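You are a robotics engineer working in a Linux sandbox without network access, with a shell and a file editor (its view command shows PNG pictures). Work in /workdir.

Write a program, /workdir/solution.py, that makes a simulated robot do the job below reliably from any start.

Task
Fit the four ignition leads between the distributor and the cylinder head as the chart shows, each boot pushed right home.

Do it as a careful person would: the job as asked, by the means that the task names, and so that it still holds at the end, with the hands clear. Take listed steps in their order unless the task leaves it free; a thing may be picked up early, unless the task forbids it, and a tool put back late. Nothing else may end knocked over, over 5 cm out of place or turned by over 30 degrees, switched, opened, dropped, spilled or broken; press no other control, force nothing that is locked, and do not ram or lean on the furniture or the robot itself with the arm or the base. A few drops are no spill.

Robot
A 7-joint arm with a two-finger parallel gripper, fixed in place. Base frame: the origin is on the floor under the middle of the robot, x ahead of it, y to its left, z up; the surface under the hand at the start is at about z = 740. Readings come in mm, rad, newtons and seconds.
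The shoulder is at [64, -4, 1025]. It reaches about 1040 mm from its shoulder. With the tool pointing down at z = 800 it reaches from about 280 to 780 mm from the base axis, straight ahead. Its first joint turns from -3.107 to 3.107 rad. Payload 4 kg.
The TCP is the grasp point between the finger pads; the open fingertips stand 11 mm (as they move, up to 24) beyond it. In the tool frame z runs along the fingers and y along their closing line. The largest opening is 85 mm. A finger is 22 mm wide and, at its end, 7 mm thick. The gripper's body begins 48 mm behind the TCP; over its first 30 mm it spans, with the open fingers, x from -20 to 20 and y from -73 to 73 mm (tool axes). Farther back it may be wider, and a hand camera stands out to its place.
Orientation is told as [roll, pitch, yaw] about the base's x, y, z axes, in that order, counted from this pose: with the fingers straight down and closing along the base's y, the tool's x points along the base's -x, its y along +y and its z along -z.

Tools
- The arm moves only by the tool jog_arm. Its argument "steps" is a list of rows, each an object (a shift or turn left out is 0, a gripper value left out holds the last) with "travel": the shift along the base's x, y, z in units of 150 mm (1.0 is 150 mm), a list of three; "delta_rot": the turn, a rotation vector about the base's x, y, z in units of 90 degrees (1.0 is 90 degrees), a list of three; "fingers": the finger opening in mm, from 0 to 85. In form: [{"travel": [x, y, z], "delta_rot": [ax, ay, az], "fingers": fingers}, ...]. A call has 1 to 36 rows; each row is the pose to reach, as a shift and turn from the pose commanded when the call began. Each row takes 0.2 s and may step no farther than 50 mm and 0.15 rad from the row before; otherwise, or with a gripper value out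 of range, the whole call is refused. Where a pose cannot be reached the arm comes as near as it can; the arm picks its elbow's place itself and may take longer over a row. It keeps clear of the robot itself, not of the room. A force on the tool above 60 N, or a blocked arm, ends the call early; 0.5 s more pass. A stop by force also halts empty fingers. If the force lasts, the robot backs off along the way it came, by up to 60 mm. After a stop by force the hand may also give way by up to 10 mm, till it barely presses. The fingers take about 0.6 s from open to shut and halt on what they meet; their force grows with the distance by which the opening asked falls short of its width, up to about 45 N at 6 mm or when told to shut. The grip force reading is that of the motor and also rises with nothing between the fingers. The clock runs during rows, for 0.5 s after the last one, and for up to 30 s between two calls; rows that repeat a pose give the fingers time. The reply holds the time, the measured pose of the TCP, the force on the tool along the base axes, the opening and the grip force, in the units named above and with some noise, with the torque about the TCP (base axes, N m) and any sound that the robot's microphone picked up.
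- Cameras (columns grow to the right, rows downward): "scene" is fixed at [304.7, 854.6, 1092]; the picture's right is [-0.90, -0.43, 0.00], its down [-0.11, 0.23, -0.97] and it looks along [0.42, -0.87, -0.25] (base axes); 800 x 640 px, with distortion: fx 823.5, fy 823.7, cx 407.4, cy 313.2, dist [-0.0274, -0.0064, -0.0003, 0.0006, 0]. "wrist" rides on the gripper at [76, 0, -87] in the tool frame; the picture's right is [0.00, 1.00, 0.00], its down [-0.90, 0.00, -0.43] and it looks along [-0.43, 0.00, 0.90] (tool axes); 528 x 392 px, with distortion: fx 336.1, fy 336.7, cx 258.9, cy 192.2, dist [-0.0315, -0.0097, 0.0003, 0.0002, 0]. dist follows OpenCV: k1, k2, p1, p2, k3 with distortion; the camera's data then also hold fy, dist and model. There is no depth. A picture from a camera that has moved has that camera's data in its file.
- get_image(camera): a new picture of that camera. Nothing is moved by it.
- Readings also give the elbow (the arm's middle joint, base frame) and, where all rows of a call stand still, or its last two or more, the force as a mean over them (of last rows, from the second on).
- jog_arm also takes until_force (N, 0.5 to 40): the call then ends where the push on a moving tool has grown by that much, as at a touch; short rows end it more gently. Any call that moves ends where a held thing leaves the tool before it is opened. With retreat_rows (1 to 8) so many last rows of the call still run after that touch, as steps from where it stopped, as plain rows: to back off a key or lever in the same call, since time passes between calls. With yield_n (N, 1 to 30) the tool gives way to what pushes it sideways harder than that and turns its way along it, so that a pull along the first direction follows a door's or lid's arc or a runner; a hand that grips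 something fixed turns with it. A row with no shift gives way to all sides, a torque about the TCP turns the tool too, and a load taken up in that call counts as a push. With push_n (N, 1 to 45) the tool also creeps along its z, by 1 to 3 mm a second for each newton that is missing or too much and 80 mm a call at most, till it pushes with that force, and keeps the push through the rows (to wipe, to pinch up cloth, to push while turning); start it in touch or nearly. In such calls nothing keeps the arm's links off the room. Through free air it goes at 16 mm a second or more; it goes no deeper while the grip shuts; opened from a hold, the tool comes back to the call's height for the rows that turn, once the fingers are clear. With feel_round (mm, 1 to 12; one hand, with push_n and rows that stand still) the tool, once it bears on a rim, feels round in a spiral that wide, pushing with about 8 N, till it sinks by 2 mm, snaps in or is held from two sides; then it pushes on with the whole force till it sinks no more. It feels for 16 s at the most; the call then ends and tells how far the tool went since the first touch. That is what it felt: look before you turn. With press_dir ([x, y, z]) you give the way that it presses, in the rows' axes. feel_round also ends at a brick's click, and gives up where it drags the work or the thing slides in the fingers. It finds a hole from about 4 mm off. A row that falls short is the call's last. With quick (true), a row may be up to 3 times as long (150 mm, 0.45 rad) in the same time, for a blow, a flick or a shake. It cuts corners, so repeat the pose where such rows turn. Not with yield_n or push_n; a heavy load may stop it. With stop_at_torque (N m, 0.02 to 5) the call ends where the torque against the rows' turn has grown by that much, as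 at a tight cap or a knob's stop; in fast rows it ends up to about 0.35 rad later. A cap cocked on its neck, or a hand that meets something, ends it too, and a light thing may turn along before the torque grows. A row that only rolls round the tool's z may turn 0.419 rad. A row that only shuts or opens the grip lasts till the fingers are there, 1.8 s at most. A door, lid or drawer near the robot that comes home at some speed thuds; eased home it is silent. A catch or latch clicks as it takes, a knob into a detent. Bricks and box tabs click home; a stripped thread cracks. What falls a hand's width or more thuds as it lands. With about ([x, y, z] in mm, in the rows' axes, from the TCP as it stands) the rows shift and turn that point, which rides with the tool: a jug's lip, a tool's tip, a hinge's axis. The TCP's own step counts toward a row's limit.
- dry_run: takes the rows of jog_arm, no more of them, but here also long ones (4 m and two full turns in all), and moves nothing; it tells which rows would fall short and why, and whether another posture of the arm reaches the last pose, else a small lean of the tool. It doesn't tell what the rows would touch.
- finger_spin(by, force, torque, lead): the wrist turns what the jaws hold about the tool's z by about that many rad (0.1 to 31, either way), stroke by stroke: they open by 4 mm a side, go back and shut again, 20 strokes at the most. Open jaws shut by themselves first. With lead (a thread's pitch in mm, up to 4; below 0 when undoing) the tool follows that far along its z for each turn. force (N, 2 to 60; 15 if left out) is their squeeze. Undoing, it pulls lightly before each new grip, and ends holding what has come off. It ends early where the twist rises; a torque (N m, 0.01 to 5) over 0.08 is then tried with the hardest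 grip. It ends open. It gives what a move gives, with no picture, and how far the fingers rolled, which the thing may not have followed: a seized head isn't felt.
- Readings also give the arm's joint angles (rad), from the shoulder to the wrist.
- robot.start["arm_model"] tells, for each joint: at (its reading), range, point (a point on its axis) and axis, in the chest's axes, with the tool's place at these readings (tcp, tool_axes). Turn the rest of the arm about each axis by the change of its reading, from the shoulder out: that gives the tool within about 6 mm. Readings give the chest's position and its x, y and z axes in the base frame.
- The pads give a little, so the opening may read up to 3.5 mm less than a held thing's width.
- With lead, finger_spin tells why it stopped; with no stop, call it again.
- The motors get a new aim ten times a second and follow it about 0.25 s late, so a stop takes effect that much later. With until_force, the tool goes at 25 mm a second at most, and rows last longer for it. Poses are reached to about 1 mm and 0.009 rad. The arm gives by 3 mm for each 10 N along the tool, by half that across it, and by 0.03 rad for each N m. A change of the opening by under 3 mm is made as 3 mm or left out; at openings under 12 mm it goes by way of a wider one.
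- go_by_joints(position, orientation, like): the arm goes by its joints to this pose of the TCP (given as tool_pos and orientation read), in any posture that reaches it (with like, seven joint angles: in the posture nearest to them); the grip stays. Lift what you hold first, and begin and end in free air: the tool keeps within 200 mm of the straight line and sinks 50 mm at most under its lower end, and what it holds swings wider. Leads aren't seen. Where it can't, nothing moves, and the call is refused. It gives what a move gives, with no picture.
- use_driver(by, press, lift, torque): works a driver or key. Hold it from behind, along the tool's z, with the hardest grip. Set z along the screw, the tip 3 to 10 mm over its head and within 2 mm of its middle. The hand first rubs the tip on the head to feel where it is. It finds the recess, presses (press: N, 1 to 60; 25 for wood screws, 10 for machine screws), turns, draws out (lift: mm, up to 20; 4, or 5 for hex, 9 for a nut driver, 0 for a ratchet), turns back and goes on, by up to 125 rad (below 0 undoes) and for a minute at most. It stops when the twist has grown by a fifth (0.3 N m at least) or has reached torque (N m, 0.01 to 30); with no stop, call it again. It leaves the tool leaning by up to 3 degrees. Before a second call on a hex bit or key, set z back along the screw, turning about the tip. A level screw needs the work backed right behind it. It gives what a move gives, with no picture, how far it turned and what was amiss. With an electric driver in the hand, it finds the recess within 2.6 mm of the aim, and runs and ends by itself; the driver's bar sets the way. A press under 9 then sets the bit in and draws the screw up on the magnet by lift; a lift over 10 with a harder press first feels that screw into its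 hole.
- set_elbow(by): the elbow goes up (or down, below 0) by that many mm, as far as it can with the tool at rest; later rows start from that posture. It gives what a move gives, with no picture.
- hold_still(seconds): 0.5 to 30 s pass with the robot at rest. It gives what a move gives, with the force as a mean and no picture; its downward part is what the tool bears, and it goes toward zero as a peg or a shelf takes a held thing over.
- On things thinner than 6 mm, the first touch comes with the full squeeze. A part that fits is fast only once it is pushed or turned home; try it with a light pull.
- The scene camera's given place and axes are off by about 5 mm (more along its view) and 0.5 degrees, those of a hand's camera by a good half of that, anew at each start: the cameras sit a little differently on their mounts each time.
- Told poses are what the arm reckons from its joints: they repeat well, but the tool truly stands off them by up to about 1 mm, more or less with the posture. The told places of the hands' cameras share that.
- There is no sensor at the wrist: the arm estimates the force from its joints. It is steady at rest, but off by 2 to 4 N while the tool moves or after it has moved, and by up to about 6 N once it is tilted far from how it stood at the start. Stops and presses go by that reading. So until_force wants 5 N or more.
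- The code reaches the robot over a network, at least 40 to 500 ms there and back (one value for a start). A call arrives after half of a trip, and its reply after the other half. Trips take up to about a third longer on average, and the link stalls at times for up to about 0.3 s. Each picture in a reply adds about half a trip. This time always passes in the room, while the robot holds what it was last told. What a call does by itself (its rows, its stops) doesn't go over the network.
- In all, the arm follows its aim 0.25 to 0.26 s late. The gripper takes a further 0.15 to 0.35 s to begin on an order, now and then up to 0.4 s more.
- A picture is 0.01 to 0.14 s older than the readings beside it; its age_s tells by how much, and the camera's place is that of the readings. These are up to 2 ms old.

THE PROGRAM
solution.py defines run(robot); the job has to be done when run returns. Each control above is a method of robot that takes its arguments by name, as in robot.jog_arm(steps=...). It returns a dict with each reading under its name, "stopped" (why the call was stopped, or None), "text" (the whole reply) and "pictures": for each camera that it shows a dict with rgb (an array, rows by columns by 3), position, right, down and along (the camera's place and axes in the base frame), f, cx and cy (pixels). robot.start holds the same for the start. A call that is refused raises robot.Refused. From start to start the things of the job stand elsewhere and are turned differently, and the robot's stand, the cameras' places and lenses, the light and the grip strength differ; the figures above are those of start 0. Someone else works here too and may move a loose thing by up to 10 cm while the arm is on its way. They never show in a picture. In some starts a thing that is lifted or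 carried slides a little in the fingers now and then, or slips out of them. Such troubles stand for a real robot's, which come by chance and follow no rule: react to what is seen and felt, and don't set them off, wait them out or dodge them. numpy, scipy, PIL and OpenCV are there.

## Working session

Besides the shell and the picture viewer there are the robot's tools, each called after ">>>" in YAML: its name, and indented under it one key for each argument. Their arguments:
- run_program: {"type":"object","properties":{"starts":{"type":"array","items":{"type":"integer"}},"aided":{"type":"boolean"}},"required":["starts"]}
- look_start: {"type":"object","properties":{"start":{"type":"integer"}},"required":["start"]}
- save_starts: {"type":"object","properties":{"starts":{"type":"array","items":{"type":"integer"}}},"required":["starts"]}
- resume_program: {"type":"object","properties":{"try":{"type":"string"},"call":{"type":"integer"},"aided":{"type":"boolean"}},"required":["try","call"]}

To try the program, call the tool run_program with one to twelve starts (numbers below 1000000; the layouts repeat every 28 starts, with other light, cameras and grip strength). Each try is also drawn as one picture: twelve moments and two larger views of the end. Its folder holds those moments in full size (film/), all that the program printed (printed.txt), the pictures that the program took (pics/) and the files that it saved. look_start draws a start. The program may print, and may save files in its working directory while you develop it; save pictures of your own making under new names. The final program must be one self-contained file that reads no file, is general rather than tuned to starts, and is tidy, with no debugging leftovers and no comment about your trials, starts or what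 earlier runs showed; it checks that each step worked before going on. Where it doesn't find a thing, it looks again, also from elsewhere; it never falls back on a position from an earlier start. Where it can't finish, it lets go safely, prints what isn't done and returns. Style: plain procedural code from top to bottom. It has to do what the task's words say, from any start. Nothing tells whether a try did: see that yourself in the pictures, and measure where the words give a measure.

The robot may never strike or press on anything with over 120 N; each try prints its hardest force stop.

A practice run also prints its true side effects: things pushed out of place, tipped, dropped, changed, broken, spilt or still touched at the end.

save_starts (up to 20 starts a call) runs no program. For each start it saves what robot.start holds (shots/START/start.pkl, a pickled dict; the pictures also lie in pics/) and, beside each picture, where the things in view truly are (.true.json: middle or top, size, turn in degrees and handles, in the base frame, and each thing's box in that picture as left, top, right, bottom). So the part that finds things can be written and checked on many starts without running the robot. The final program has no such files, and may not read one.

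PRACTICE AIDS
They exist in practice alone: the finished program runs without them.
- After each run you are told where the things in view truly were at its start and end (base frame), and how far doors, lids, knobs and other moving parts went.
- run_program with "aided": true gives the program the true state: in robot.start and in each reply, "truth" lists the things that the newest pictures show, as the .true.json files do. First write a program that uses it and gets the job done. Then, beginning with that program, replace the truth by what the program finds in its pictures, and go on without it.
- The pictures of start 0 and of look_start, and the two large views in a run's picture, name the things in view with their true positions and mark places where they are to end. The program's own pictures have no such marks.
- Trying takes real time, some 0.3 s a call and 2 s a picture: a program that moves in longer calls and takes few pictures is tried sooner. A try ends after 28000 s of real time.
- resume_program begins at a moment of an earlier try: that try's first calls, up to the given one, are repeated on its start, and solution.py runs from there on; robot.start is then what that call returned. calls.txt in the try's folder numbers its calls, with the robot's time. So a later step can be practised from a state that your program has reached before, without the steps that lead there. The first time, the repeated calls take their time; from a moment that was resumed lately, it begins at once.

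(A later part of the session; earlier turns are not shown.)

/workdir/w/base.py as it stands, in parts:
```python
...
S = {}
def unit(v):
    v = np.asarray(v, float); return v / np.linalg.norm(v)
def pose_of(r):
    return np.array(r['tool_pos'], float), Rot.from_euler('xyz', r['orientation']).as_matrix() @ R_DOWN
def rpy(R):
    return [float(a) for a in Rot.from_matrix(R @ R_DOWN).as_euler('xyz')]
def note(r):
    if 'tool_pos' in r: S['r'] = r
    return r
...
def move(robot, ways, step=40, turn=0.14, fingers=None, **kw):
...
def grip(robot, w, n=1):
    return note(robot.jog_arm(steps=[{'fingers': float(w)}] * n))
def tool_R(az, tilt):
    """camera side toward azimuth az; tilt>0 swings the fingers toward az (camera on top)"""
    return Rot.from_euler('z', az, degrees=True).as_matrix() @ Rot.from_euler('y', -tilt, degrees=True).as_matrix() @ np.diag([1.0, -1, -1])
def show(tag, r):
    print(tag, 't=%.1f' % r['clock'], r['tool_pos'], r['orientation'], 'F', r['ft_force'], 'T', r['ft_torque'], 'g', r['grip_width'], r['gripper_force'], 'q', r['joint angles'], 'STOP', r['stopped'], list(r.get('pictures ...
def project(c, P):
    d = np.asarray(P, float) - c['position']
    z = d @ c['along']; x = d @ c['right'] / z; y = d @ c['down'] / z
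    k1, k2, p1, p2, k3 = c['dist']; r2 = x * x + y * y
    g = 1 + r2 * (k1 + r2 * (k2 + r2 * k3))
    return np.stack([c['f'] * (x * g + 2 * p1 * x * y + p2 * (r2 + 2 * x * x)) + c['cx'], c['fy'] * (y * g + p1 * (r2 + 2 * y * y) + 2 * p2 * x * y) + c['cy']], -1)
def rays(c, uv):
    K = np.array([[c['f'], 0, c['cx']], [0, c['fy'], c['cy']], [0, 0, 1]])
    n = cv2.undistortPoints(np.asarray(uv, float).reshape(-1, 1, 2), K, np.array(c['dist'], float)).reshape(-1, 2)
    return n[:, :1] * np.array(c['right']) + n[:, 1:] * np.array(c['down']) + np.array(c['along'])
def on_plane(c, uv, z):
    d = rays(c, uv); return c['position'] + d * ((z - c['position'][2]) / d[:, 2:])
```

```bash
cd /workdir; ls runs runs/003_start0 runs/003_start0/*/; cut -c1-400 runs/003_start0/printed.txt; cut -c1-200 runs/003_start0/calls.txt; cat > w/mont.py <<'E'
import sys,cv2,numpy as np,glob,os
# mont.py out cols scale files...
out,cols,sc=sys.argv[1],int(sys.argv[2]),float(sys.argv[3])
fs=sys.argv[4:]
ims=[]
for f in fs:
    crop=None
    if '@' in f: f,c=f.split('@'); crop=[int(a) for a in c.split(',')]
    im=cv2.imread(f)
    if crop: im=im[crop[1]:crop[3],crop[0]:crop[2]]
    if not ims: W,H=int(im.shape[1]*sc),int(im.shape[0]*sc)
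    im=cv2.resize(im,(W,H),interpolation=cv2.INTER_AREA if sc<1 else cv2.INTER_CUBIC)
    cv2.putText(im,os.path.basename(f)[:-4],(4,16),0,.5,(0,255,255),1)
    ims.append(im)
while len(ims)%cols: ims.append(np.zeros_like(ims[0]))
cv2.imwrite(out,np.vstack([np.hstack(ims[k:k+cols]) for k in range(0,len(ims),cols)]))
E
python3 w/mont.py w/a.png 3 1.1 runs/003_start0/pics/*wrist.png
```

```text
runs:
003_start0

runs/003_start0:
calls.txt
film
film.png
pics
printed.txt
solution.py

runs/003_start0/film/:
00_0s.png
01_7s.png
02_7s.png
03_13s.png
04_13s.png
05_19s.png
06_19s.png
07_27s.png
08_27s.png
09_33s.png
10_33s.png
11_33s.png

runs/003_start0/pics/:
000_scene.json
000_scene.png
000_wrist.json
000_wrist.png
003_wrist.json
003_wrist.png
005_wrist.json
005_wrist.png
007_wrist.json
007_wrist.png
010_wrist.json
010_wrist.png
012_wrist.json
012_wrist.png
015_wrist.json
015_wrist.png
017_wrist.json
017_wrist.png
020_wrist.json
020_wrist.png
022_wrist.json
022_wrist.png
023_scene.json
023_scene.png
gbj t=6.6 [599.9, 50.2, 1000.2] [-0.004, 0.435, 3.136] F [0.9, -1.6, -2.1] T [0.39, -0.11, -0.01] g 85.1 0.0 q [-0.079, 0.337, -0.264, 1.716, 0.239, 0.681, -0.311] STOP None []
clock: 6.6
tool_pos: [599.9, 50.2, 1000.2]
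orientation: [-0.004, 0.435, 3.136]
ft_force: [0.9, -1.6, -2.1]
ft_torque: [0.39, -0.11, -0.01]
grip_width: 85.1
gripper_force: 0.0
joint angles: [-0.079, 0.337, -0.264, 1.716, 0.239, 0.681, -0.311]
elbow: [196.9, -16.1, 1422.0]
chest position: [-0.1, -0.1, 1024.7]
chest axes: [[1.0, 0.0, 0.0], [0.0, 1.0, 0.0], [0.0, 0.0, 1.0]]
taken dict_keys(['stopped', 'text', 'taken', 'truth', 'pictures'])
mv t=9.0 [599.5, 55.0, 849.2] [0.005, 0.44, -3.136] F [2.2, 0.3, -0.2] T [0.0, 0.28, 0.03] g 85.1 0.1 q [0.098, 0.562, -0.051, 1.937, 0.4, 0.223, -0.501] STOP None []
mv t=11.4 [720.7, 55.2, 870.4] [-0.004, 0.435, -3.138] F [-0.3, -0.7, 0.1] T [0.1, 0.0, -0.06] g 85.1 0.1 q [-0.023, 0.745, -0.209, 1.471, 0.363, 0.527, -0.375] STOP None []
mv t=13.4 [699.7, 109.6, 830.4] [0.004, 0.438, 3.138] F [1.6, 0.1, 0.1] T [0.12, 0.27, -0.04] g 85.1 0.0 q [0.161, 0.773, -0.087, 1.559, 0.398, 0.41, -0.55] STOP None []
mv t=16.5 [640.0, 54.9, 860.4] [0.0, 1.044, -3.14] F [2.1, 0.1, 0.0] T [0.26, 0.28, -0.06] g 85.1 0.0 q [0.578, 0.829, 0.562, 2.309, 0.075, -0.935, -0.478] STOP None []
mv t=18.9 [567.7, 55.0, 869.4] [-0.005, 1.047, 3.137] F [3.1, 0.8, -0.3] T [0.24, 0.35, -0.05] g 85.1 0.0 q [0.442, 0.749, 0.302, 2.531, -0.089, -1.129, -0.25] STOP None []
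mv t=22.4 [514.3, 238.7, 775.0] [0.002, 0.438, 3.138] F [0.6, -0.5, 0.3] T [0.06, 0.31, 0.09] g 85.1 0.1 q [0.956, 0.75, 0.463, 2.026, -0.579, 0.079, -0.094] STOP None []
mv t=27.3 [544.1, 239.2, 775.0] [-0.005, -0.356, -1.461] F [1.1, -0.8, 0.2] T [0.02, 0.09, -0.13] g 85.1 0.0 q [0.796, 0.974, 0.323, 1.312, 0.054, 1.052, 1.065] STOP None []
mv t=32.0 [544.3, 239.4, 775.2] [-0.002, -0.519, -3.033] F [-0.4, -1.2, 0.4] T [0.07, -0.09, -0.32] g 85.1 0.2 q [0.52, 1.246, 0.456, 0.754, -0.504, 1.731, -0.08] STOP None []
clock: 32.0
tool_pos: [544.3, 239.4, 775.2]
orientation: [-0.002, -0.519, -3.033]
ft_force: [-0.4, -1.2, 0.4]
ft_torque: [0.07, -0.09, -0.32]
grip_width: 85.1
gripper_force: 0.2
joint angles: [0.52, 1.246, 0.456, 0.754, -0.504, 1.731, -0.08]
elbow: [410.0, 193.0, 1156.0]
joints allow a turn about the tool's z of: [3.142, -3.491]
chest position: [-0.1, -0.1, 1024.7]
chest axes: [[1.0, 0.0, 0.0], [0.0, 1.0, 0.0], [0.0, 0.0, 1.0]]
{'stopped': None, 'text': 'would fall short: row 2 (row 2: joint 6 at its end (1 is at the shoulder); short by 585.0 mm and 0.0 rad; no clear posture reaches the last pose from here)', 'would fall short': 'row 2 (row 2: joint 6 at its end (1 is at the shoulder); short by 585.0 mm and 0.0 rad; no clear posture reaches the last pose from here)', 'truth': [{'name': 'ignition lead', 'centre': [672.0, 
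1 6.6 s go_by_joints
2 6.9 s get_image
3 9.0 s jog_arm
4 9.4 s get_image
5 11.4 s jog_arm
6 11.6 s get_image
7 13.4 s jog_arm
8 13.6 s get_image
9 16.5 s jog_arm
10 16.7 s get_image
11 18.9 s jog_arm
12 19.1 s get_image
13 22.4 s jog_arm
14 22.6 s get_image
15 27.3 s jog_arm
16 27.5 s get_image
17 32.0 s jog_arm
18 32.2 s get_image
19 32.5 s get_image
20 32.9 s dry_run
```

View /workdir/w/a.png

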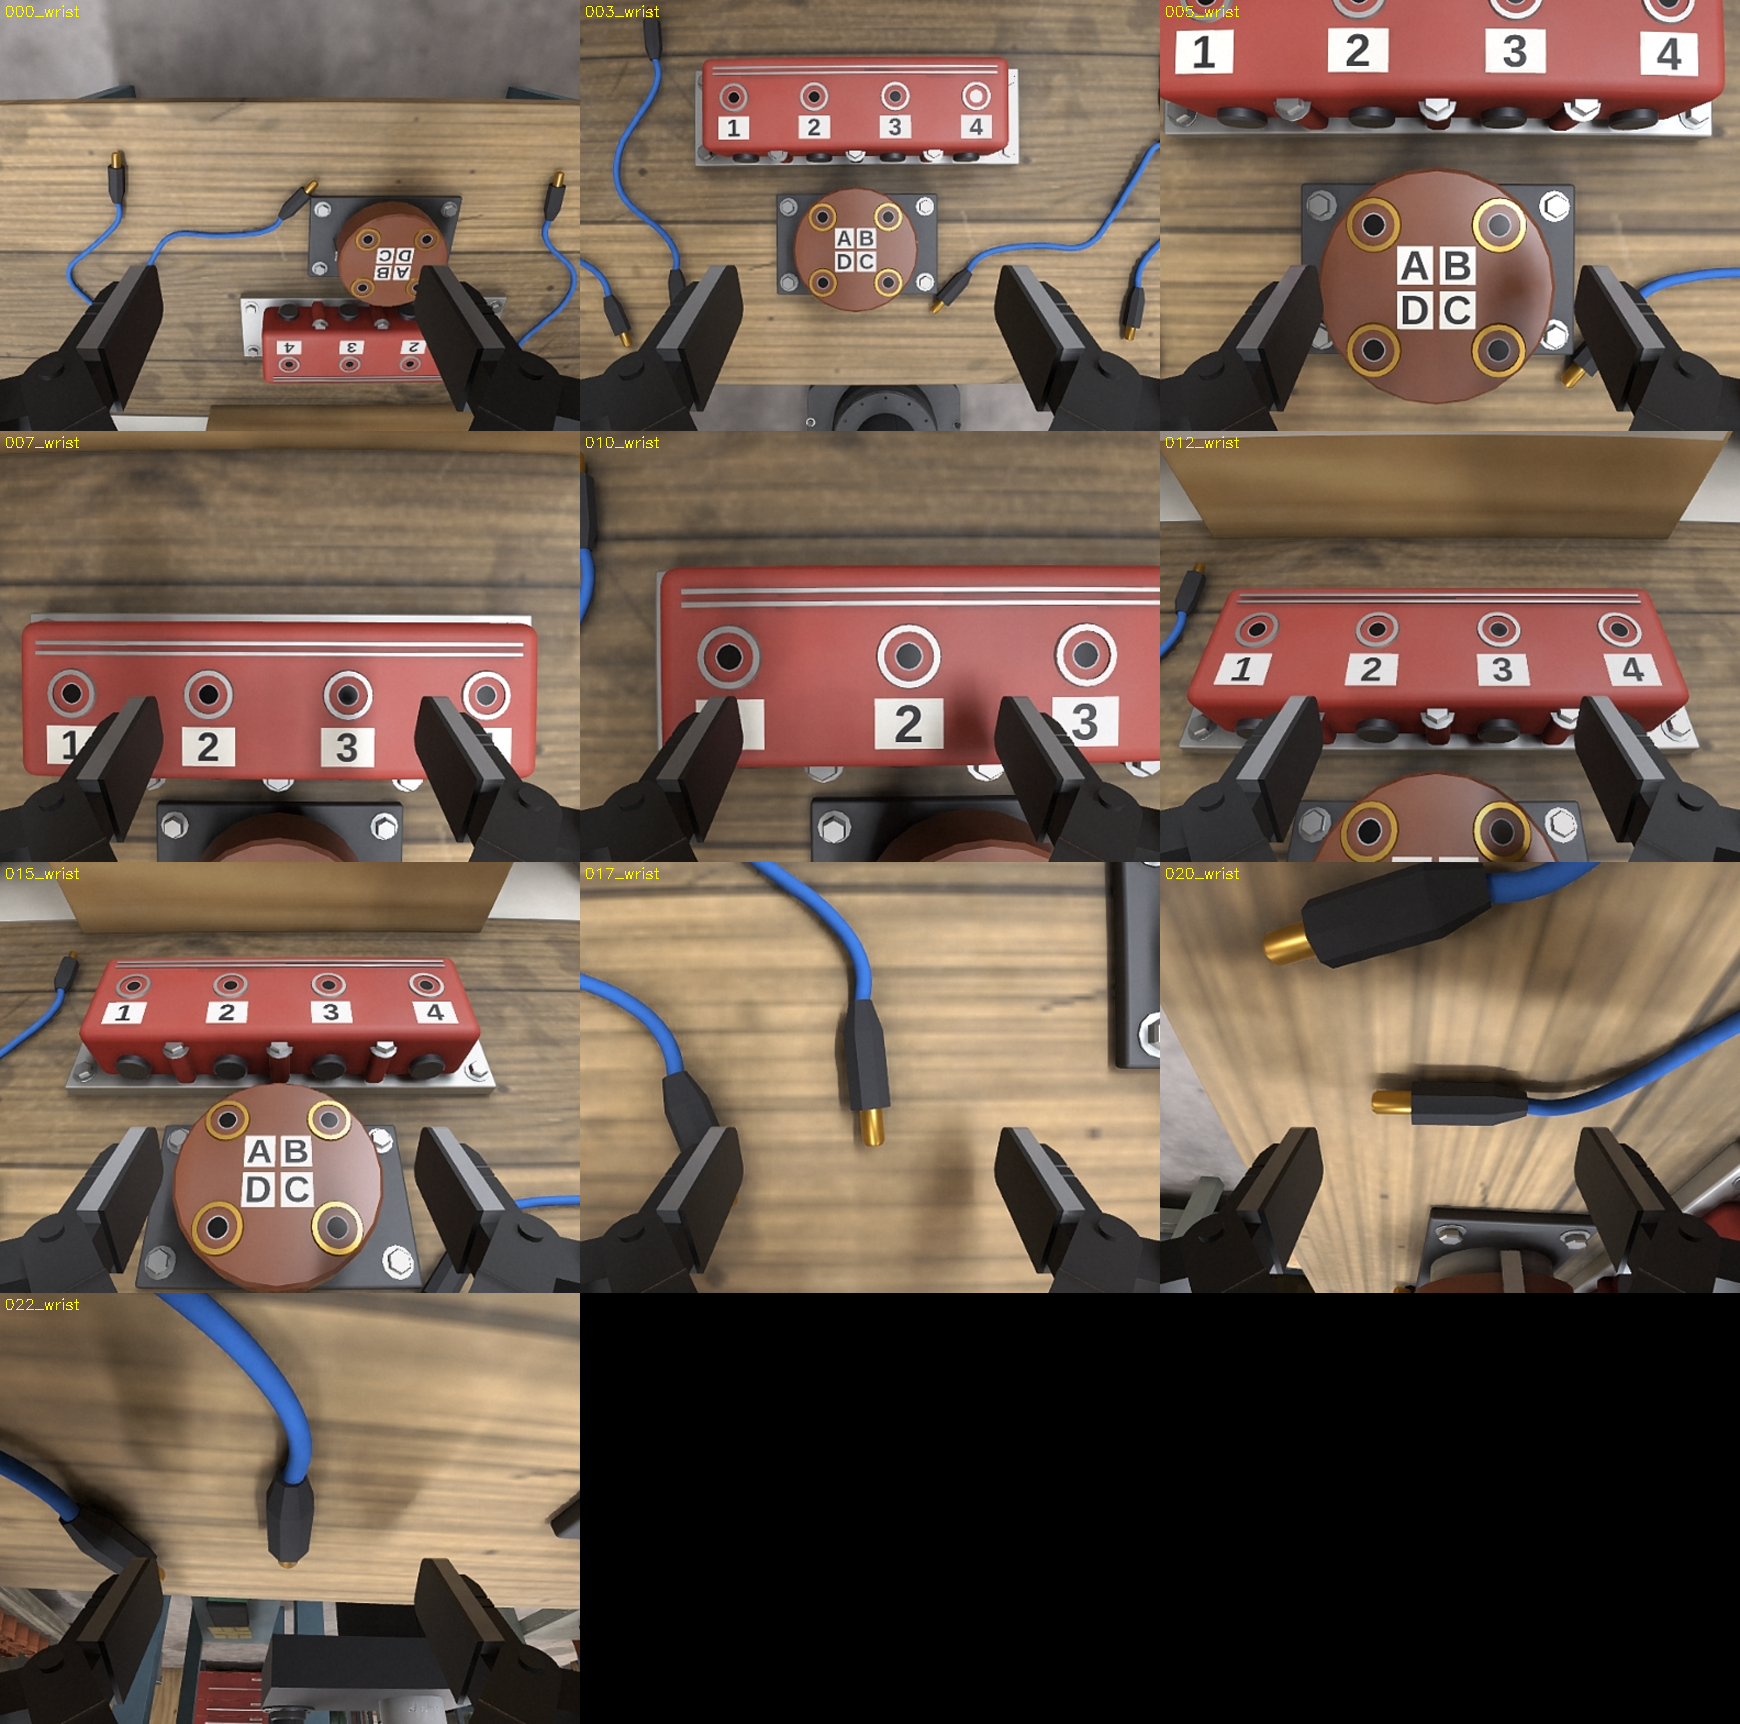

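```bash
cd /workdir; cat > w/off.py <<'E'
import json,sys,glob,os
exec(open('/workdir/w/base.py').read())
def load(f):
    f=f[:-4] if f.endswith('.png') else f
    c=json.load(open(f+'.json'))
    for k in ('position','right','down','along','dist'): c[k]=np.array(c[k],float)
    c['rgb']=cv2.imread(f+'.png')[:,:,::-1].copy()
    return c
def tri(obs):
    A=np.zeros((3,3));b=np.zeros(3)
    for c,uv in obs:
        d=unit(rays(c,uv)[0]);M=np.eye(3)-np.outer(d,d);A+=M;b+=M@c['position']
    return np.linalg.solve(A,b)
def rect(c,ctr,half,res):
    g=np.arange(-half,half+1e-6,res); X,Y=np.meshgrid(-g,-g,indexing='ij')
    P=np.stack([X+ctr[0],Y+ctr[1],X*0+ctr[2]],-1); uv=project(c,P).astype(np.float32)
    return cv2.remap(c['rgb'],uv[...,0],uv[...,1],cv2.INTER_CUBIC)
E
cat > w/t.py <<'E'
exec(open('w/off.py').read())
L={k:load('runs/003_start0/pics/%03d_wrist'%k) for k in (3,5,7,10,12,15,17,20,22)}
def px(k,x,y): return L[k],((x%580)/1.1,(y%431)/1.1)
P={}
for n,o in dict(A=[(3,822,217),(5,1373,224),(15,227,1120),(12,1368,831)],B=[(3,888,217),(5,1498,224),(15,329,1119),(12,1501,831)],C=[(3,888,283),(5,1498,350),(15,337,1227)],D=[(3,822,283),(5,1373,350),(15,216,1227)],s1=[(3,733,97),(7,71,693),(10,729,657),(12,1256,629),(15,133,986)],s2=[(3,814,96),(7,208,694),(10,909,656),(12,1377,629),(15,230,985)],s3=[(3,895,96),(7,347,695),(10,1086,654),(12,1498,629),(15,328,985)],s4=[(3,976,96),(7,486,695),(12,1619,629),(15,426,985)],
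   tip=[(17,874,1144),(20,1373,1102)],sh=[(17,871,1108),(20,1412,1103)],tail=[(17,860,1000),(20,1527,1106)]).items():
    P[n]=tri([px(*a) for a in o]);print(n,P[n])
print('board',on_plane(L[15],np.array([[85,931-862],[481,931-862]])/1.1,740))
print('head plate',on_plane(L[15],np.array([[68,1092-862],[494,1092-862]])/1.1,740),on_plane(L[3],np.array([[696-580,70],[1018-580,163]])/1.1,748))
print('dist plate',on_plane(L[3],np.array([[777-580,194],[937-580,294]])/1.1,748))
print('head top',on_plane(L[3],np.array([[702-580,58],[1008-580,153]])/1.1,785))
print('dist top',on_plane(L[3],np.array([[794-580,188],[917-580,311]])/1.1,790))
print('edge',on_plane(L[3],np.array([[794-580,384]])/1.1,740))
a=rect(L[20],(544,239,747.4),35,.1);b=rect(L[17],(544,239,747.4),35,.1)
c=rect(L[10],P['s2'],17.5,.1);d=rect(L[5],P['A'],17.5,.1)
cv2.imwrite('w/a.png',np.hstack([a[:,175:525],b[:,175:525],np.vstack([c,d])[:701]])[:,:,::-1])
E
python3 w/t.py
```

```text
A [623.5   86.13 796.29]
B [623.58  30.32 797.22]
C [567.46  30.1  796.8 ]
D [567.42  86.18 796.71]
s1 [724.43 160.07 801.65]
s2 [724.54  91.98 801.92]
s3 [724.56  24.31 801.97]
s4 [724.49 -43.66 802.37]
tip [517.82 234.38 745.44]
sh [531.66 235.55 745.48]
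tail [572.59 239.8  746.24]
board [[ 879.94  271.41  740.  ]
 [ 879.2  -157.53  740.  ]]
head plate [[ 675.81  220.21  740.  ]
 [ 675.79 -104.96  740.  ]] [[ 767.6   216.57  748.  ]
 [ 674.29 -101.34  748.  ]]
dist plate [[644.52 136.04 748.  ]
 [545.63 -21.14 748.  ]]
head top [[764.35 194.14 785.  ]
 [678.72 -77.08 785.  ]]
dist top [[648.12 111.13 790.  ]
 [540.73   4.46 790.  ]]
edge [[452.06 122.43 740.  ]]
```

View /workdir/w/a.png

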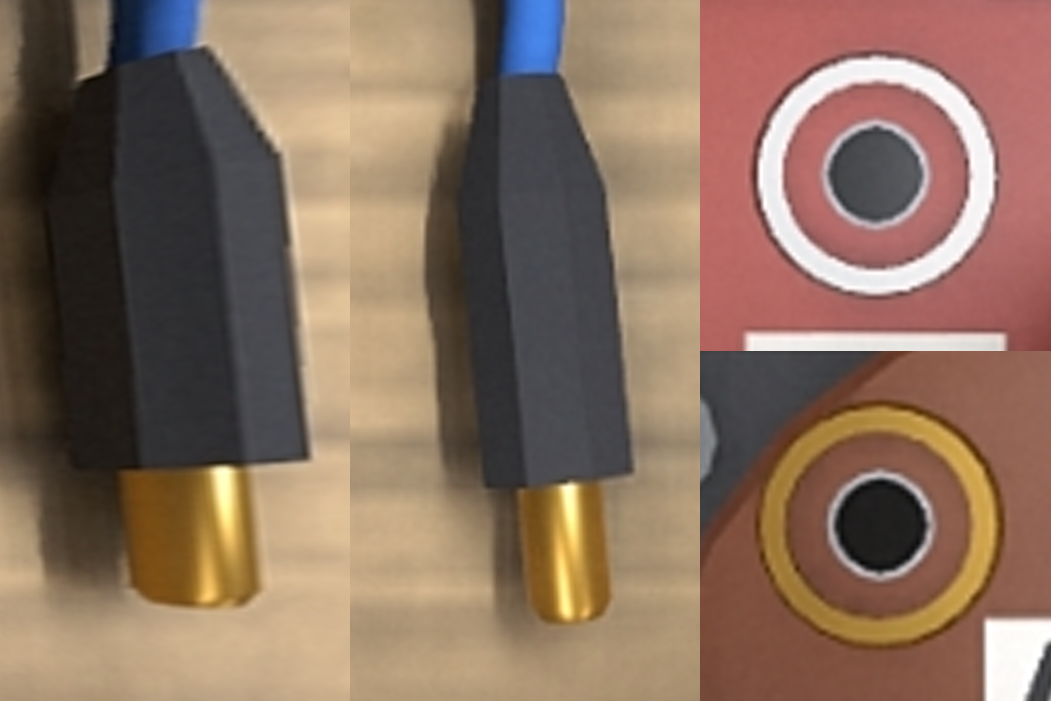

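View /workdir/runs/003_start0/pics/023_scene.png

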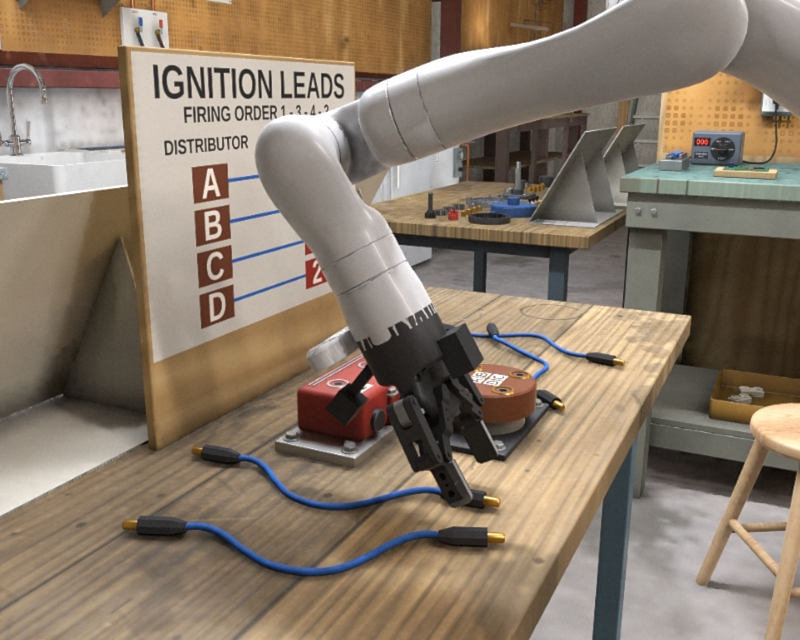

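```bash
cd /workdir; cat > w/e2.py <<'E'
def boots(r):
    return [(np.array(t['centre']), t['yaw'], t.get('tilt')) for t in r['truth'] if 'boot' in t['name']]
def snap(robot, tag, cams=('scene','wrist')):
    for c in cams: r = robot.get_image(camera=c)
    print(tag, [(list(map(int,b[0])), b[1], b[2]) for b in boots(r)][:2])
def arc(p0, a0, t0, p1, a1, t1, n=12):
    return [(np.array(p0) + (np.array(p1) - p0) * s, tool_R(a0 + (a1 - a0) * s, t0 + (t1 - t0) * s)) for s in np.linspace(0, 1, n + 1)[1:]]
def run(robot):
    note(robot.start)
    az = 6; d = np.array([np.cos(np.radians(az)), np.sin(np.radians(az)), 0])
    c = np.array([807, 265, 747.4]); sh = c + 13 * d
    R = tool_R(az, 45)
    corner = sh - 18.5 * d; corner[2] = 741.0
    p = corner - R @ [-11, 0, 24]
    r = note(robot.go_by_joints(position=list(p + [-30, 0, 120]), orientation=rpy(R), like=[0, 0.4, 0, 1.4, 0, 1.0, 0]))
    show('gbj', r)
    show('pre', move(robot, [(p + [0, 0, 15], R)], fingers=26)); snap(robot, 'pre', ['wrist'])
    show('touch', move(robot, [(p + [0, 0, -6], R)], step=2, until_force=6))
    show('at', move(robot, [(p, R)]))
    show('shut', grip(robot, 0)); snap(robot, 'shut')
    pg, Rg = pose_of(S['r']); sh_t = Rg.T @ (sh - pg); print(sh_t)
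    show('lift', move(robot, [(p + [-60, 0, 130], R)])); snap(robot, 'lift')
    A = np.array([623.5, 87.5, 798]); R2 = tool_R(150, -45)
    p2 = A - R2 @ sh_t
    show('turn', move(robot, arc(p + [-60, 0, 130], az, 45, p2 + [0, 120, 90], 150, -45, 26))); snap(robot, 'turn')
    show('over', move(robot, [(p2 + [0, 0, 40], R2), (p2 + [0, 0, 18], R2)])); show('over', move(robot, [(p2 + [0, 0, 18], R2)])); snap(robot, 'over')
    r = move(robot, [(p2 + [0, 0, 2], R2)], step=2, until_force=6); show('down', r); snap(robot, 'down')
    r = note(robot.jog_arm(steps=[{}] * 5, push_n=30, feel_round=5, press_dir=[0, 0, -1])); print(r['text']); snap(robot, 'push')
    show('open', grip(robot, 28)); 
    p3, R3 = pose_of(S['r'])
    show('back', move(robot, [(p3 - R3[:, 2] * 50, R3)])); snap(robot, 'back')
E
cat w/base.py w/e2.py > solution.py
```

```text
(no output)
```

>>> run_program:
  starts: [0]
  aided: true

```text
start 0: the program ran to its end; ended at 47 s after 28 calls; force stops 0; side effects: none; picture: runs/004_start0/film.png
truly, at the start (base frame, mm): ignition lead middle [672.0, 276.0, 744.0]; ignition lead boot middle [544.0, 239.0, 747.0], turned 96.0 degrees; ignition lead boot middle [807.0, 265.0, 747.0], turned 96.0 degrees; ignition lead middle [631.0, 374.0, 744.0]; ignition lead boot middle [518.0, 302.0, 747.0], turned 112.0 degrees; ignition lead boot middle [762.0, 402.0, 747.0], turned 112.0 degrees; ignition lead middle [616.0, -157.0, 746.0]; ignition lead boot middle [548.0, -33.0, 747.0], turned 48.0 degrees; ignition lead boot middle [705.0, -267.0, 753.0], turned 40.0 degrees; ignition lead middle [650.0, -266.0, 744.0]; ignition lead boot middle [524.0, -219.0, 747.0], turned 80.0 degrees; ignition lead boot middle [784.0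, -263.0, 747.0], turned 81.0 degrees
truly, at the end (base frame, mm): ignition lead middle [569.0, 11.0, 833.0]; ignition lead boot middle [493.0, -80.0, 765.0], turned -21.0 degrees; ignition lead boot middle [622.0, 88.0, 813.0], turned 172.0 degrees; ignition lead middle [631.0, 374.0, 744.0]; ignition lead boot middle [518.0, 302.0, 747.0], turned 112.0 degrees; ignition lead boot middle [762.0, 402.0, 747.0], turned 112.0 degrees; ignition lead middle [616.0, -157.0, 746.0]; ignition lead boot middle [548.0, -33.0, 747.0], turned 48.0 degrees; ignition lead boot middle [705.0, -267.0, 753.0], turned 40.0 degrees; ignition lead middle [650.0, -266.0, 744.0]; ignition lead boot middle [784.0, -263.0, 747.0], turned 81.0 degrees
 1.4, -0.648, -0.061, 0.199] STOP None []
shut [([544, 239, 747], 96.0, 90), ([806, 265, 747], 96.0, 90)]
[ 6.84  0.29 32.58]
lift t=18.5 [732.2, 263.1, 895.2] [-0.009, 0.784, -3.044] F [1.6, 0.1, 0.4] T [0.16, 0.38, -0.18] g 14.7 44.9 q [0.796, 0.796, 0.524, 1.599, -0.644, 0.098, 0.168] STOP None []
lift [([515, 230, 758], 38.0, 55), ([747, 265, 877], 95.0, 90)]
turn t=25.2 [607.5, 217.4, 916.5] [-0.004, -0.785, -0.515] F [1.9, 0.1, -0.6] T [0.24, 0.19, -0.14] g 14.7 44.9 q [1.0, 0.688, 0.412, 1.693, 0.812, 0.679, 1.299] STOP None []
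turn [([540, 89, 774], -5.0, 5), ([624, 207, 902], 172.0, 1)]
over t=27.7 [607.5, 95.6, 844.0] [0.007, -0.789, -0.534] F [2.1, -0.2, 0.1] T [0.3, 0.21, -0.13] g 14.7 45.2 q [1.035, 0.833, 0.773, 1.995, 1.127, 0.155, 0.944] STOP None []
over t=28.6 [607.7, 96.0, 843.8] [-0.002, -0.782, -0.52] F [2.8, -0.1, -0.8] T [0.15, 0.09, -0.27] g 14.7 44.7 q [1.023, 0.826, 0.757, 1.993, 1.131, 0.161, 0.96] STOP None []
over [([521, 55, 759], -53.0, 53), ([623, 87, 830], 172.0, 1)]
down t=31.5 [607.4, 96.7, 834.7] [-0.002, -0.782, -0.519] F [1.9, 0.3, 0.2] T [0.2, 0.3, 0.07] g 14.7 44.8 q [1.038, 0.859, 0.784, 1.997, 1.136, 0.127, 0.932] STOP stopped in row 7: the force on the tool changed by as much as was asked; the commanded pose now lies on the row's line, as far along as the tool got []
down [([495, -79, 764], -18.0, 33), ([623, 88, 820], 172.0, 1)]
clock: 43.1
tool_pos: [604.4, 98.0, 823.9]
orientation: [0.023, -0.946, -0.532]
ft_force: [2.3, 0.6, 0.7]
mean force: [1.18, 0.84, 13.4]
ft_torque: [0.15, 0.43, -0.23]
grip_width: 14.7
gripper_force: 44.7
joint angles: [1.321, 1.223, 1.175, 2.075, 0.963, -0.173, 0.808]
elbow: [167.2, 382.9, 1162.0]
joints allow a turn about the tool's z of: [6.283, -2.967]
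the tool went since the first touch: [-3.0, 1.5, -9.6]
chest position: [-0.1, -0.1, 1024.7]
chest axes: [[1.0, 0.0, 0.0], [0.0, 1.0, 0.0], [0.0, 0.0, 1.0]]
stopped in row 5: it sank and bears again, or is held from two sides; the commanded pose is now the measured one
push [([493, -80, 765], -21.0, 30), ([622, 88, 813], 172.0, 4)]
open t=45.4 [604.4, 98.0, 823.9] [0.024, -0.944, -0.532] F [2.8, 0.6, 0.3] T [0.1, 0.38, -0.23] g 27.5 0.1 q [1.321, 1.223, 1.175, 2.075, 0.963, -0.173, 0.808] STOP None []
back t=46.5 [569.2, 117.5, 853.3] [0.024, -0.944, -0.532] F [2.2, -0.3, -1.9] T [-0.03, 0.16, -0.33] g 27.5 0.0 q [1.41, 1.08, 1.136, 2.133, 1.005, -0.038, 0.813] STOP None []
back [([493, -80, 765], -21.0, 30), ([622, 88, 813], 172.0, 4)]
```

```bash
cd /workdir; head -8 runs/004_start0/printed.txt | cut -c1-250; P=runs/004_start0/pics; ls $P/*scene.png; python3 w/mont.py w/a.png 3 1.0 $(for f in $(ls $P/*scene.png | tail -7 | sed 5d); do echo $f@100,130,720,560; done); python3 w/mont.py w/b.png 3 1.0 $(ls $P/*wrist.png | tail -8 | sed 3,4d)
```

```text
gbj t=8.2 [762.1, 263.6, 885.4] [0.003, 0.782, -3.032] F [2.4, 0.1, -0.3] T [0.29, 0.19, 0.0] g 85.1 0.0 q [0.761, 0.86, 0.534, 1.496, -0.663, 0.145, 0.182] STOP None []
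pre t=10.1 [792.5, 263.7, 780.8] [0.004, 0.787, -3.035] F [2.4, -1.0, 0.3] T [0.41, 0.34, 0.03] g 26.2 0.1 q [0.628, 1.059, 0.354, 1.4, -0.656, -0.026, 0.201] STOP None []
pre [([544, 239, 747], 96.0, 90), ([807, 265, 747], 96.0, 90)]
touch t=13.5 [792.8, 263.1, 764.7] [-0.007, 0.785, -3.042] F [0.8, 0.1, 2.1] T [0.14, 0.33, -0.09] g 26.2 0.4 q [0.604, 1.084, 0.316, 1.395, -0.646, -0.058, 0.201] STOP stopped in row 11: the force on the tool changed by as much as was asked; the com
at t=14.4 [791.6, 263.4, 765.7] [0.004, 0.789, -3.035] F [1.9, 0.3, -0.2] T [0.2, 0.28, -0.08] g 26.2 0.1 q [0.614, 1.084, 0.328, 1.401, -0.649, -0.059, 0.199] STOP None []
shut t=16.0 [792.1, 263.8, 765.5] [0.004, 0.789, -3.035] F [1.9, 0.3, 0.0] T [0.09, 0.21, -0.2] g 14.7 45.0 q [0.614, 1.086, 0.326, 1.4, -0.648, -0.061, 0.199] STOP None []
shut [([544, 239, 747], 96.0, 90), ([806, 265, 747], 96.0, 90)]
[ 6.84  0.29 32.58]
runs/004_start0/pics/000_scene.png
runs/004_start0/pics/009_scene.png
runs/004_start0/pics/012_scene.png
runs/004_start0/pics/016_scene.png
runs/004_start0/pics/020_scene.png
runs/004_start0/pics/023_scene.png
runs/004_start0/pics/027_scene.png
runs/004_start0/pics/031_scene.png
```

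View /workdir/w/a.png

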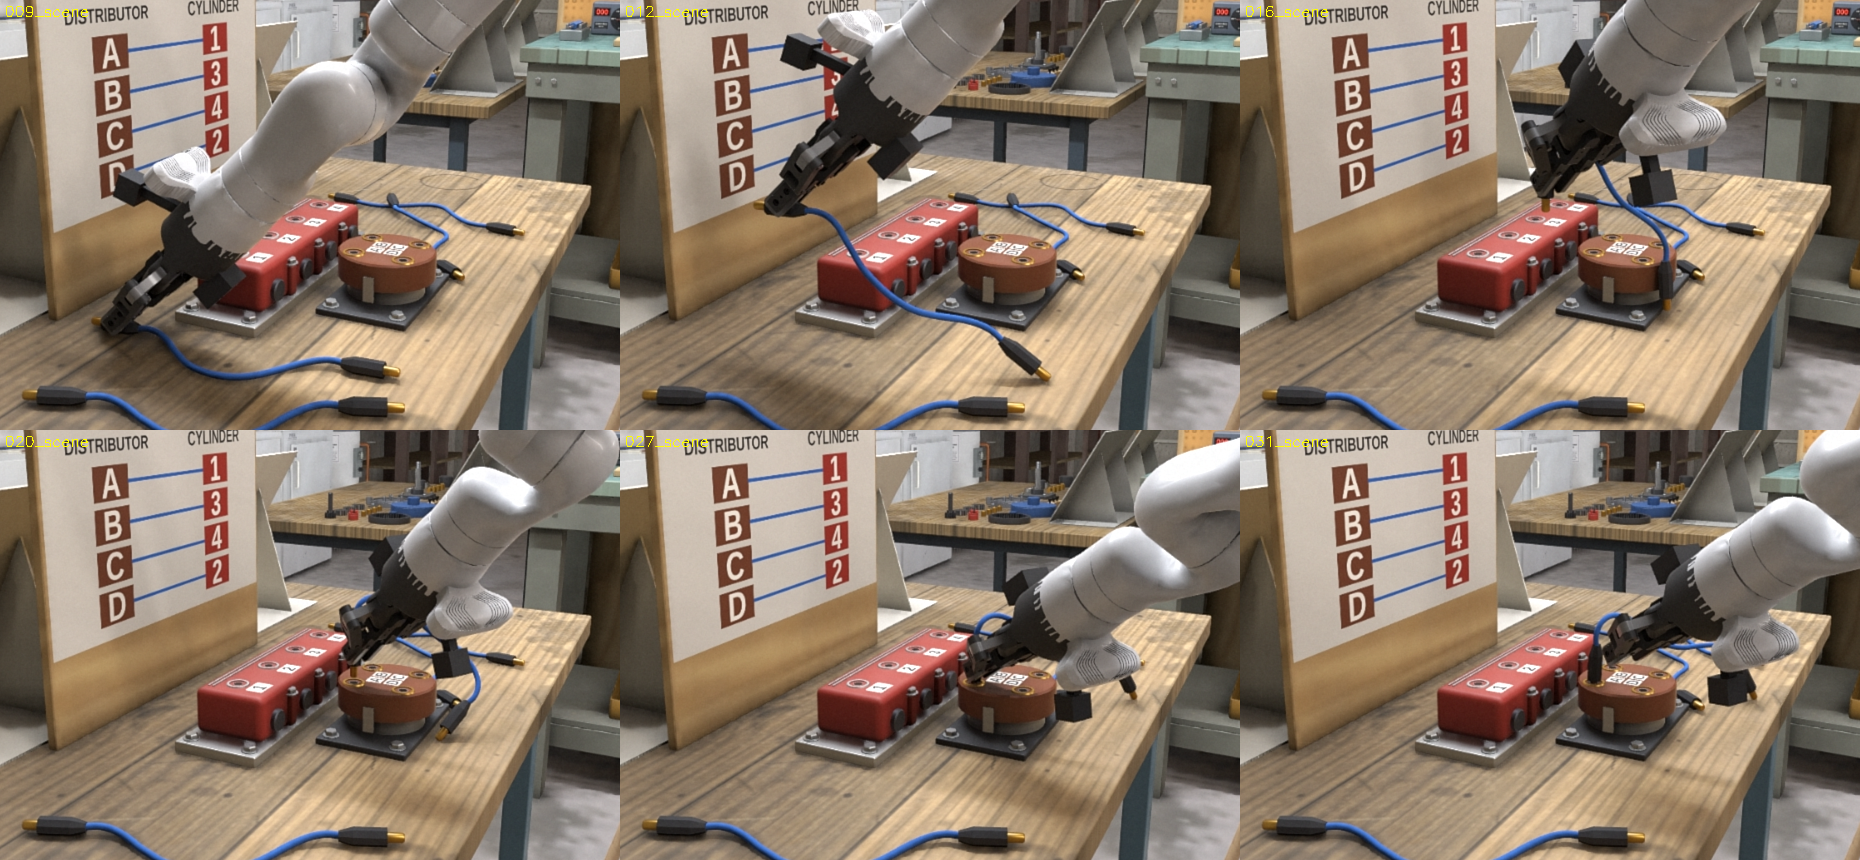

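View /workdir/w/b.png

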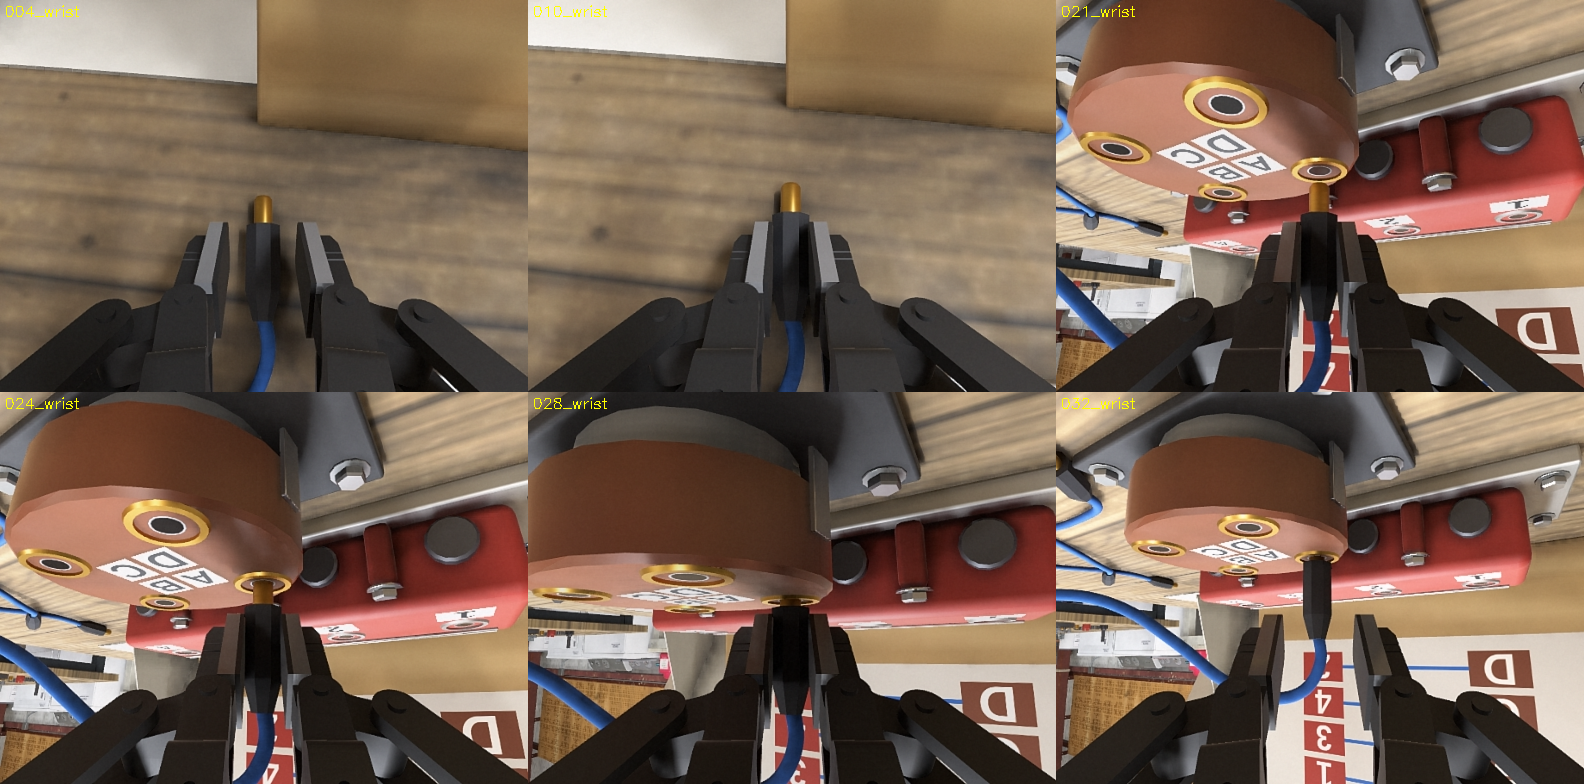

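```bash
cd /workdir; sed -n 12,22p runs/004_start0/calls.txt; cat > w/e3.py <<'E'
def run(robot):
    note(robot.start)
    p0, R0 = pose_of(S['r']); sh_t = np.array([6.84, 0, 32.58])
    cmd = np.zeros(3)
    def st(d, tag=''):
        nonlocal cmd
        cmd = cmd + d
        row = {'travel': [float(a) / 150 for a in d]}
        r = note(robot.jog_arm(steps=[row] * 3))
        p, R = pose_of(r)
        extra = {k: v for k, v in r.items() if 'sound' in k or 'hear' in k}
        print(tag, cmd, 'sh', p + R @ sh_t, 'F', r['ft_force'], r.get('mean force'), r['ft_torque'], r['orientation'], r['grip_width'], r['stopped'], extra)
        return r
    def tr():
        r = robot.get_image(camera='wrist')
        print([(t['centre'], t.get('tilt'), t['foot_top_z']) for t in r['truth'] if 'boot' in t['name'] and t['centre'][2] > 790])
    st(np.array([0, 0, -3.]))
    for k in range(32):
        f = S['r']['ft_force'][2]
        r = st(np.array([0, 0, -1.]) + (np.array([.26, -.15, 0]) if f > 6 else 0))
        if k % 6 == 5: tr()
        if r['ft_force'][2] > 42 or r['stopped']: break
    tr(); print(r['text'])
    for k in range(22):
        f = S['r']['ft_force'][2]
        r = st(np.array([0, 0, 1.5]) - (1.5*np.array([.26, -.15, 0]) if abs(f) > 6 else 0), 'up')
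        if k % 6 == 5: tr()
E
cat w/base.py w/e3.py > solution.py
```

```text
12 25.2 s jog_arm
13 25.5 s get_image
14 25.9 s get_image
15 27.7 s jog_arm
16 28.6 s jog_arm
17 28.8 s get_image
18 29.2 s get_image
19 31.5 s jog_arm
20 31.8 s get_image
21 32.1 s get_image
22 43.1 s jog_arm
```

>>> resume_program:
  try: "004_start0"
  call: 16
  aided: true

```text
start 0: the program ran to its end; ended at 107 s after 64 calls; force stops 0; side effects: ig lead0 is still touched; picture: runs/005_start0/film.png
truly, at the start (base frame, mm): ignition lead middle [672.0, 276.0, 744.0]; ignition lead boot middle [544.0, 239.0, 747.0], turned 96.0 degrees; ignition lead boot middle [807.0, 265.0, 747.0], turned 96.0 degrees; ignition lead middle [631.0, 374.0, 744.0]; ignition lead boot middle [518.0, 302.0, 747.0], turned 112.0 degrees; ignition lead boot middle [762.0, 402.0, 747.0], turned 112.0 degrees; ignition lead middle [616.0, -157.0, 746.0]; ignition lead boot middle [548.0, -33.0, 747.0], turned 48.0 degrees; ignition lead boot middle [705.0, -267.0, 753.0], turned 40.0 degrees; ignition lead middle [650.0, -266.0, 744.0]; ignition lead boot middle [524.0, -219.0, 747.0], turned 80.0 degrees; ignition lead boot middle [784.0, -263.0, 747.0], turned 81.0 degrees
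truly, at the end (base frame, mm): ignition lead middle [585.0, 5.0, 842.0]; ignition lead boot middle [524.0, -89.0, 766.0], turned -2.0 degrees; ignition lead boot middle [623.0, 89.0, 827.0], turned 173.0 degrees; ignition lead middle [631.0, 374.0, 744.0]; ignition lead boot middle [518.0, 302.0, 747.0], turned 112.0 degrees; ignition lead boot middle [762.0, 402.0, 747.0], turned 112.0 degrees; ignition lead middle [616.0, -157.0, 746.0]; ignition lead boot middle [548.0, -33.0, 747.0], turned 48.0 degrees; ignition lead boot middle [705.0, -267.0, 753.0], turned 40.0 degrees; ignition lead middle [650.0, -266.0, 744.0]; ignition lead boot middle [524.0, -219.0, 747.0], turned 80.0 degrees; ignition lead boot middle [784.0, -263.0, 747.0], turned 81.0 degrees
3, [784.0, 839.0])]
up [  2.99  -1.72 -24.5 ] sh [624.87  86.98 797.68] F [-7.6, 2.7, 12.5] [-7.63, 2.67, 12.55] [-0.17, -0.13, -0.12] [-0.003, -0.799, -0.52] 14.7 None {}
up [  2.6  -1.5 -23. ] sh [624.82  87.   797.64] F [-7.1, 2.6, 10.5] [-7.16, 2.61, 10.56] [-0.13, -0.12, -0.12] [-0.004, -0.797, -0.519] 14.7 None {}
up [  2.21  -1.27 -21.5 ] sh [624.88  86.98 797.62] F [-5.2, 1.4, 6.6] [-5.15, 1.44, 6.41] [-0.12, -0.1, -0.11] [-0.005, -0.796, -0.519] 14.7 None {}
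up [  1.82  -1.05 -20.  ] sh [624.82  86.99 797.58] F [-4.6, 1.2, 5.0] [-4.65, 1.17, 4.99] [-0.1, -0.07, -0.12] [-0.007, -0.794, -0.517] 14.7 None {}
up [  1.82  -1.05 -18.5 ] sh [624.79  87.1  797.63] F [-1.8, 1.4, 0.9] [-1.81, 1.32, 0.93] [-0.04, -0.05, -0.11] [-0.005, -0.791, -0.516] 14.7 None {}
up [  1.82  -1.05 -17.  ] sh [624.71  87.09 797.59] F [-3.2, 1.0, -0.3] [-3.12, 0.95, -0.37] [-0.03, -0.02, -0.09] [-0.007, -0.789, -0.515] 14.7 None {}
[([624.0, 87.0, 811.0], 3, [784.0, 839.0])]
up [  1.82  -1.05 -15.5 ] sh [624.62  87.04 797.62] F [-1.4, 1.4, -6.1] [-1.24, 1.37, -6.03] [0.03, 0.05, -0.09] [-0.007, -0.785, -0.515] 14.7 None {}
up [  1.43  -0.82 -14.  ] sh [624.54  87.08 797.66] F [-1.5, 1.5, -9.3] [-1.39, 1.45, -9.3] [0.07, 0.1, -0.08] [-0.007, -0.782, -0.515] 14.7 None {}
up [  1.04  -0.6  -12.5 ] sh [624.53  87.11 797.69] F [-1.3, 0.2, -16.1] [-1.08, 0.15, -15.65] [0.11, 0.22, -0.1] [-0.009, -0.778, -0.513] 14.7 None {}
up [  0.65  -0.37 -11.  ] sh [624.51  87.13 797.77] F [-1.5, 0.5, -18.8] [-1.38, 0.35, -18.95] [0.15, 0.29, -0.08] [-0.009, -0.777, -0.513] 14.7 None {}
up [ 0.26 -0.15 -9.5 ] sh [624.43  87.21 797.7 ] F [-1.5, 0.6, -21.5] [-1.53, 0.57, -21.63] [0.16, 0.34, -0.09] [-0.008, -0.773, -0.513] 14.7 None {}
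up [-0.13  0.08 -8.  ] sh [624.48  87.34 797.97] F [1.0, 0.3, -27.9] [1.03, 0.37, -27.87] [0.27, 0.41, -0.08] [-0.008, -0.771, -0.513] 14.7 None {}
[([624.0, 87.0, 812.0], 3, [784.0, 839.0])]
up [-0.52  0.3  -6.5 ] sh [624.51  87.34 798.63] F [1.6, -0.1, -29.5] [1.65, -0.01, -29.85] [0.29, 0.44, -0.08] [-0.01, -0.769, -0.511] 14.7 None {}
up [-0.91  0.53 -5.  ] sh [622.5   88.38 809.76] F [1.7, 1.0, -1.2] [1.6, 0.77, -3.71] [0.06, 0.02, -0.35] [-0.002, -0.782, -0.518] 14.7 None {}
up [-0.91  0.53 -3.5 ] sh [624.11  88.6  812.76] F [0.9, -0.1, -2.9] [1.17, 0.03, -1.68] [-0.08, -0.27, -0.06] [0.0, -0.782, -0.52] 14.7 None {}
up [-0.91  0.53 -2.  ] sh [624.11  89.   813.66] F [1.0, 0.3, -2.9] [1.03, 0.23, -2.91] [-0.11, -0.07, -0.05] [0.0, -0.782, -0.52] 14.7 None {}
```

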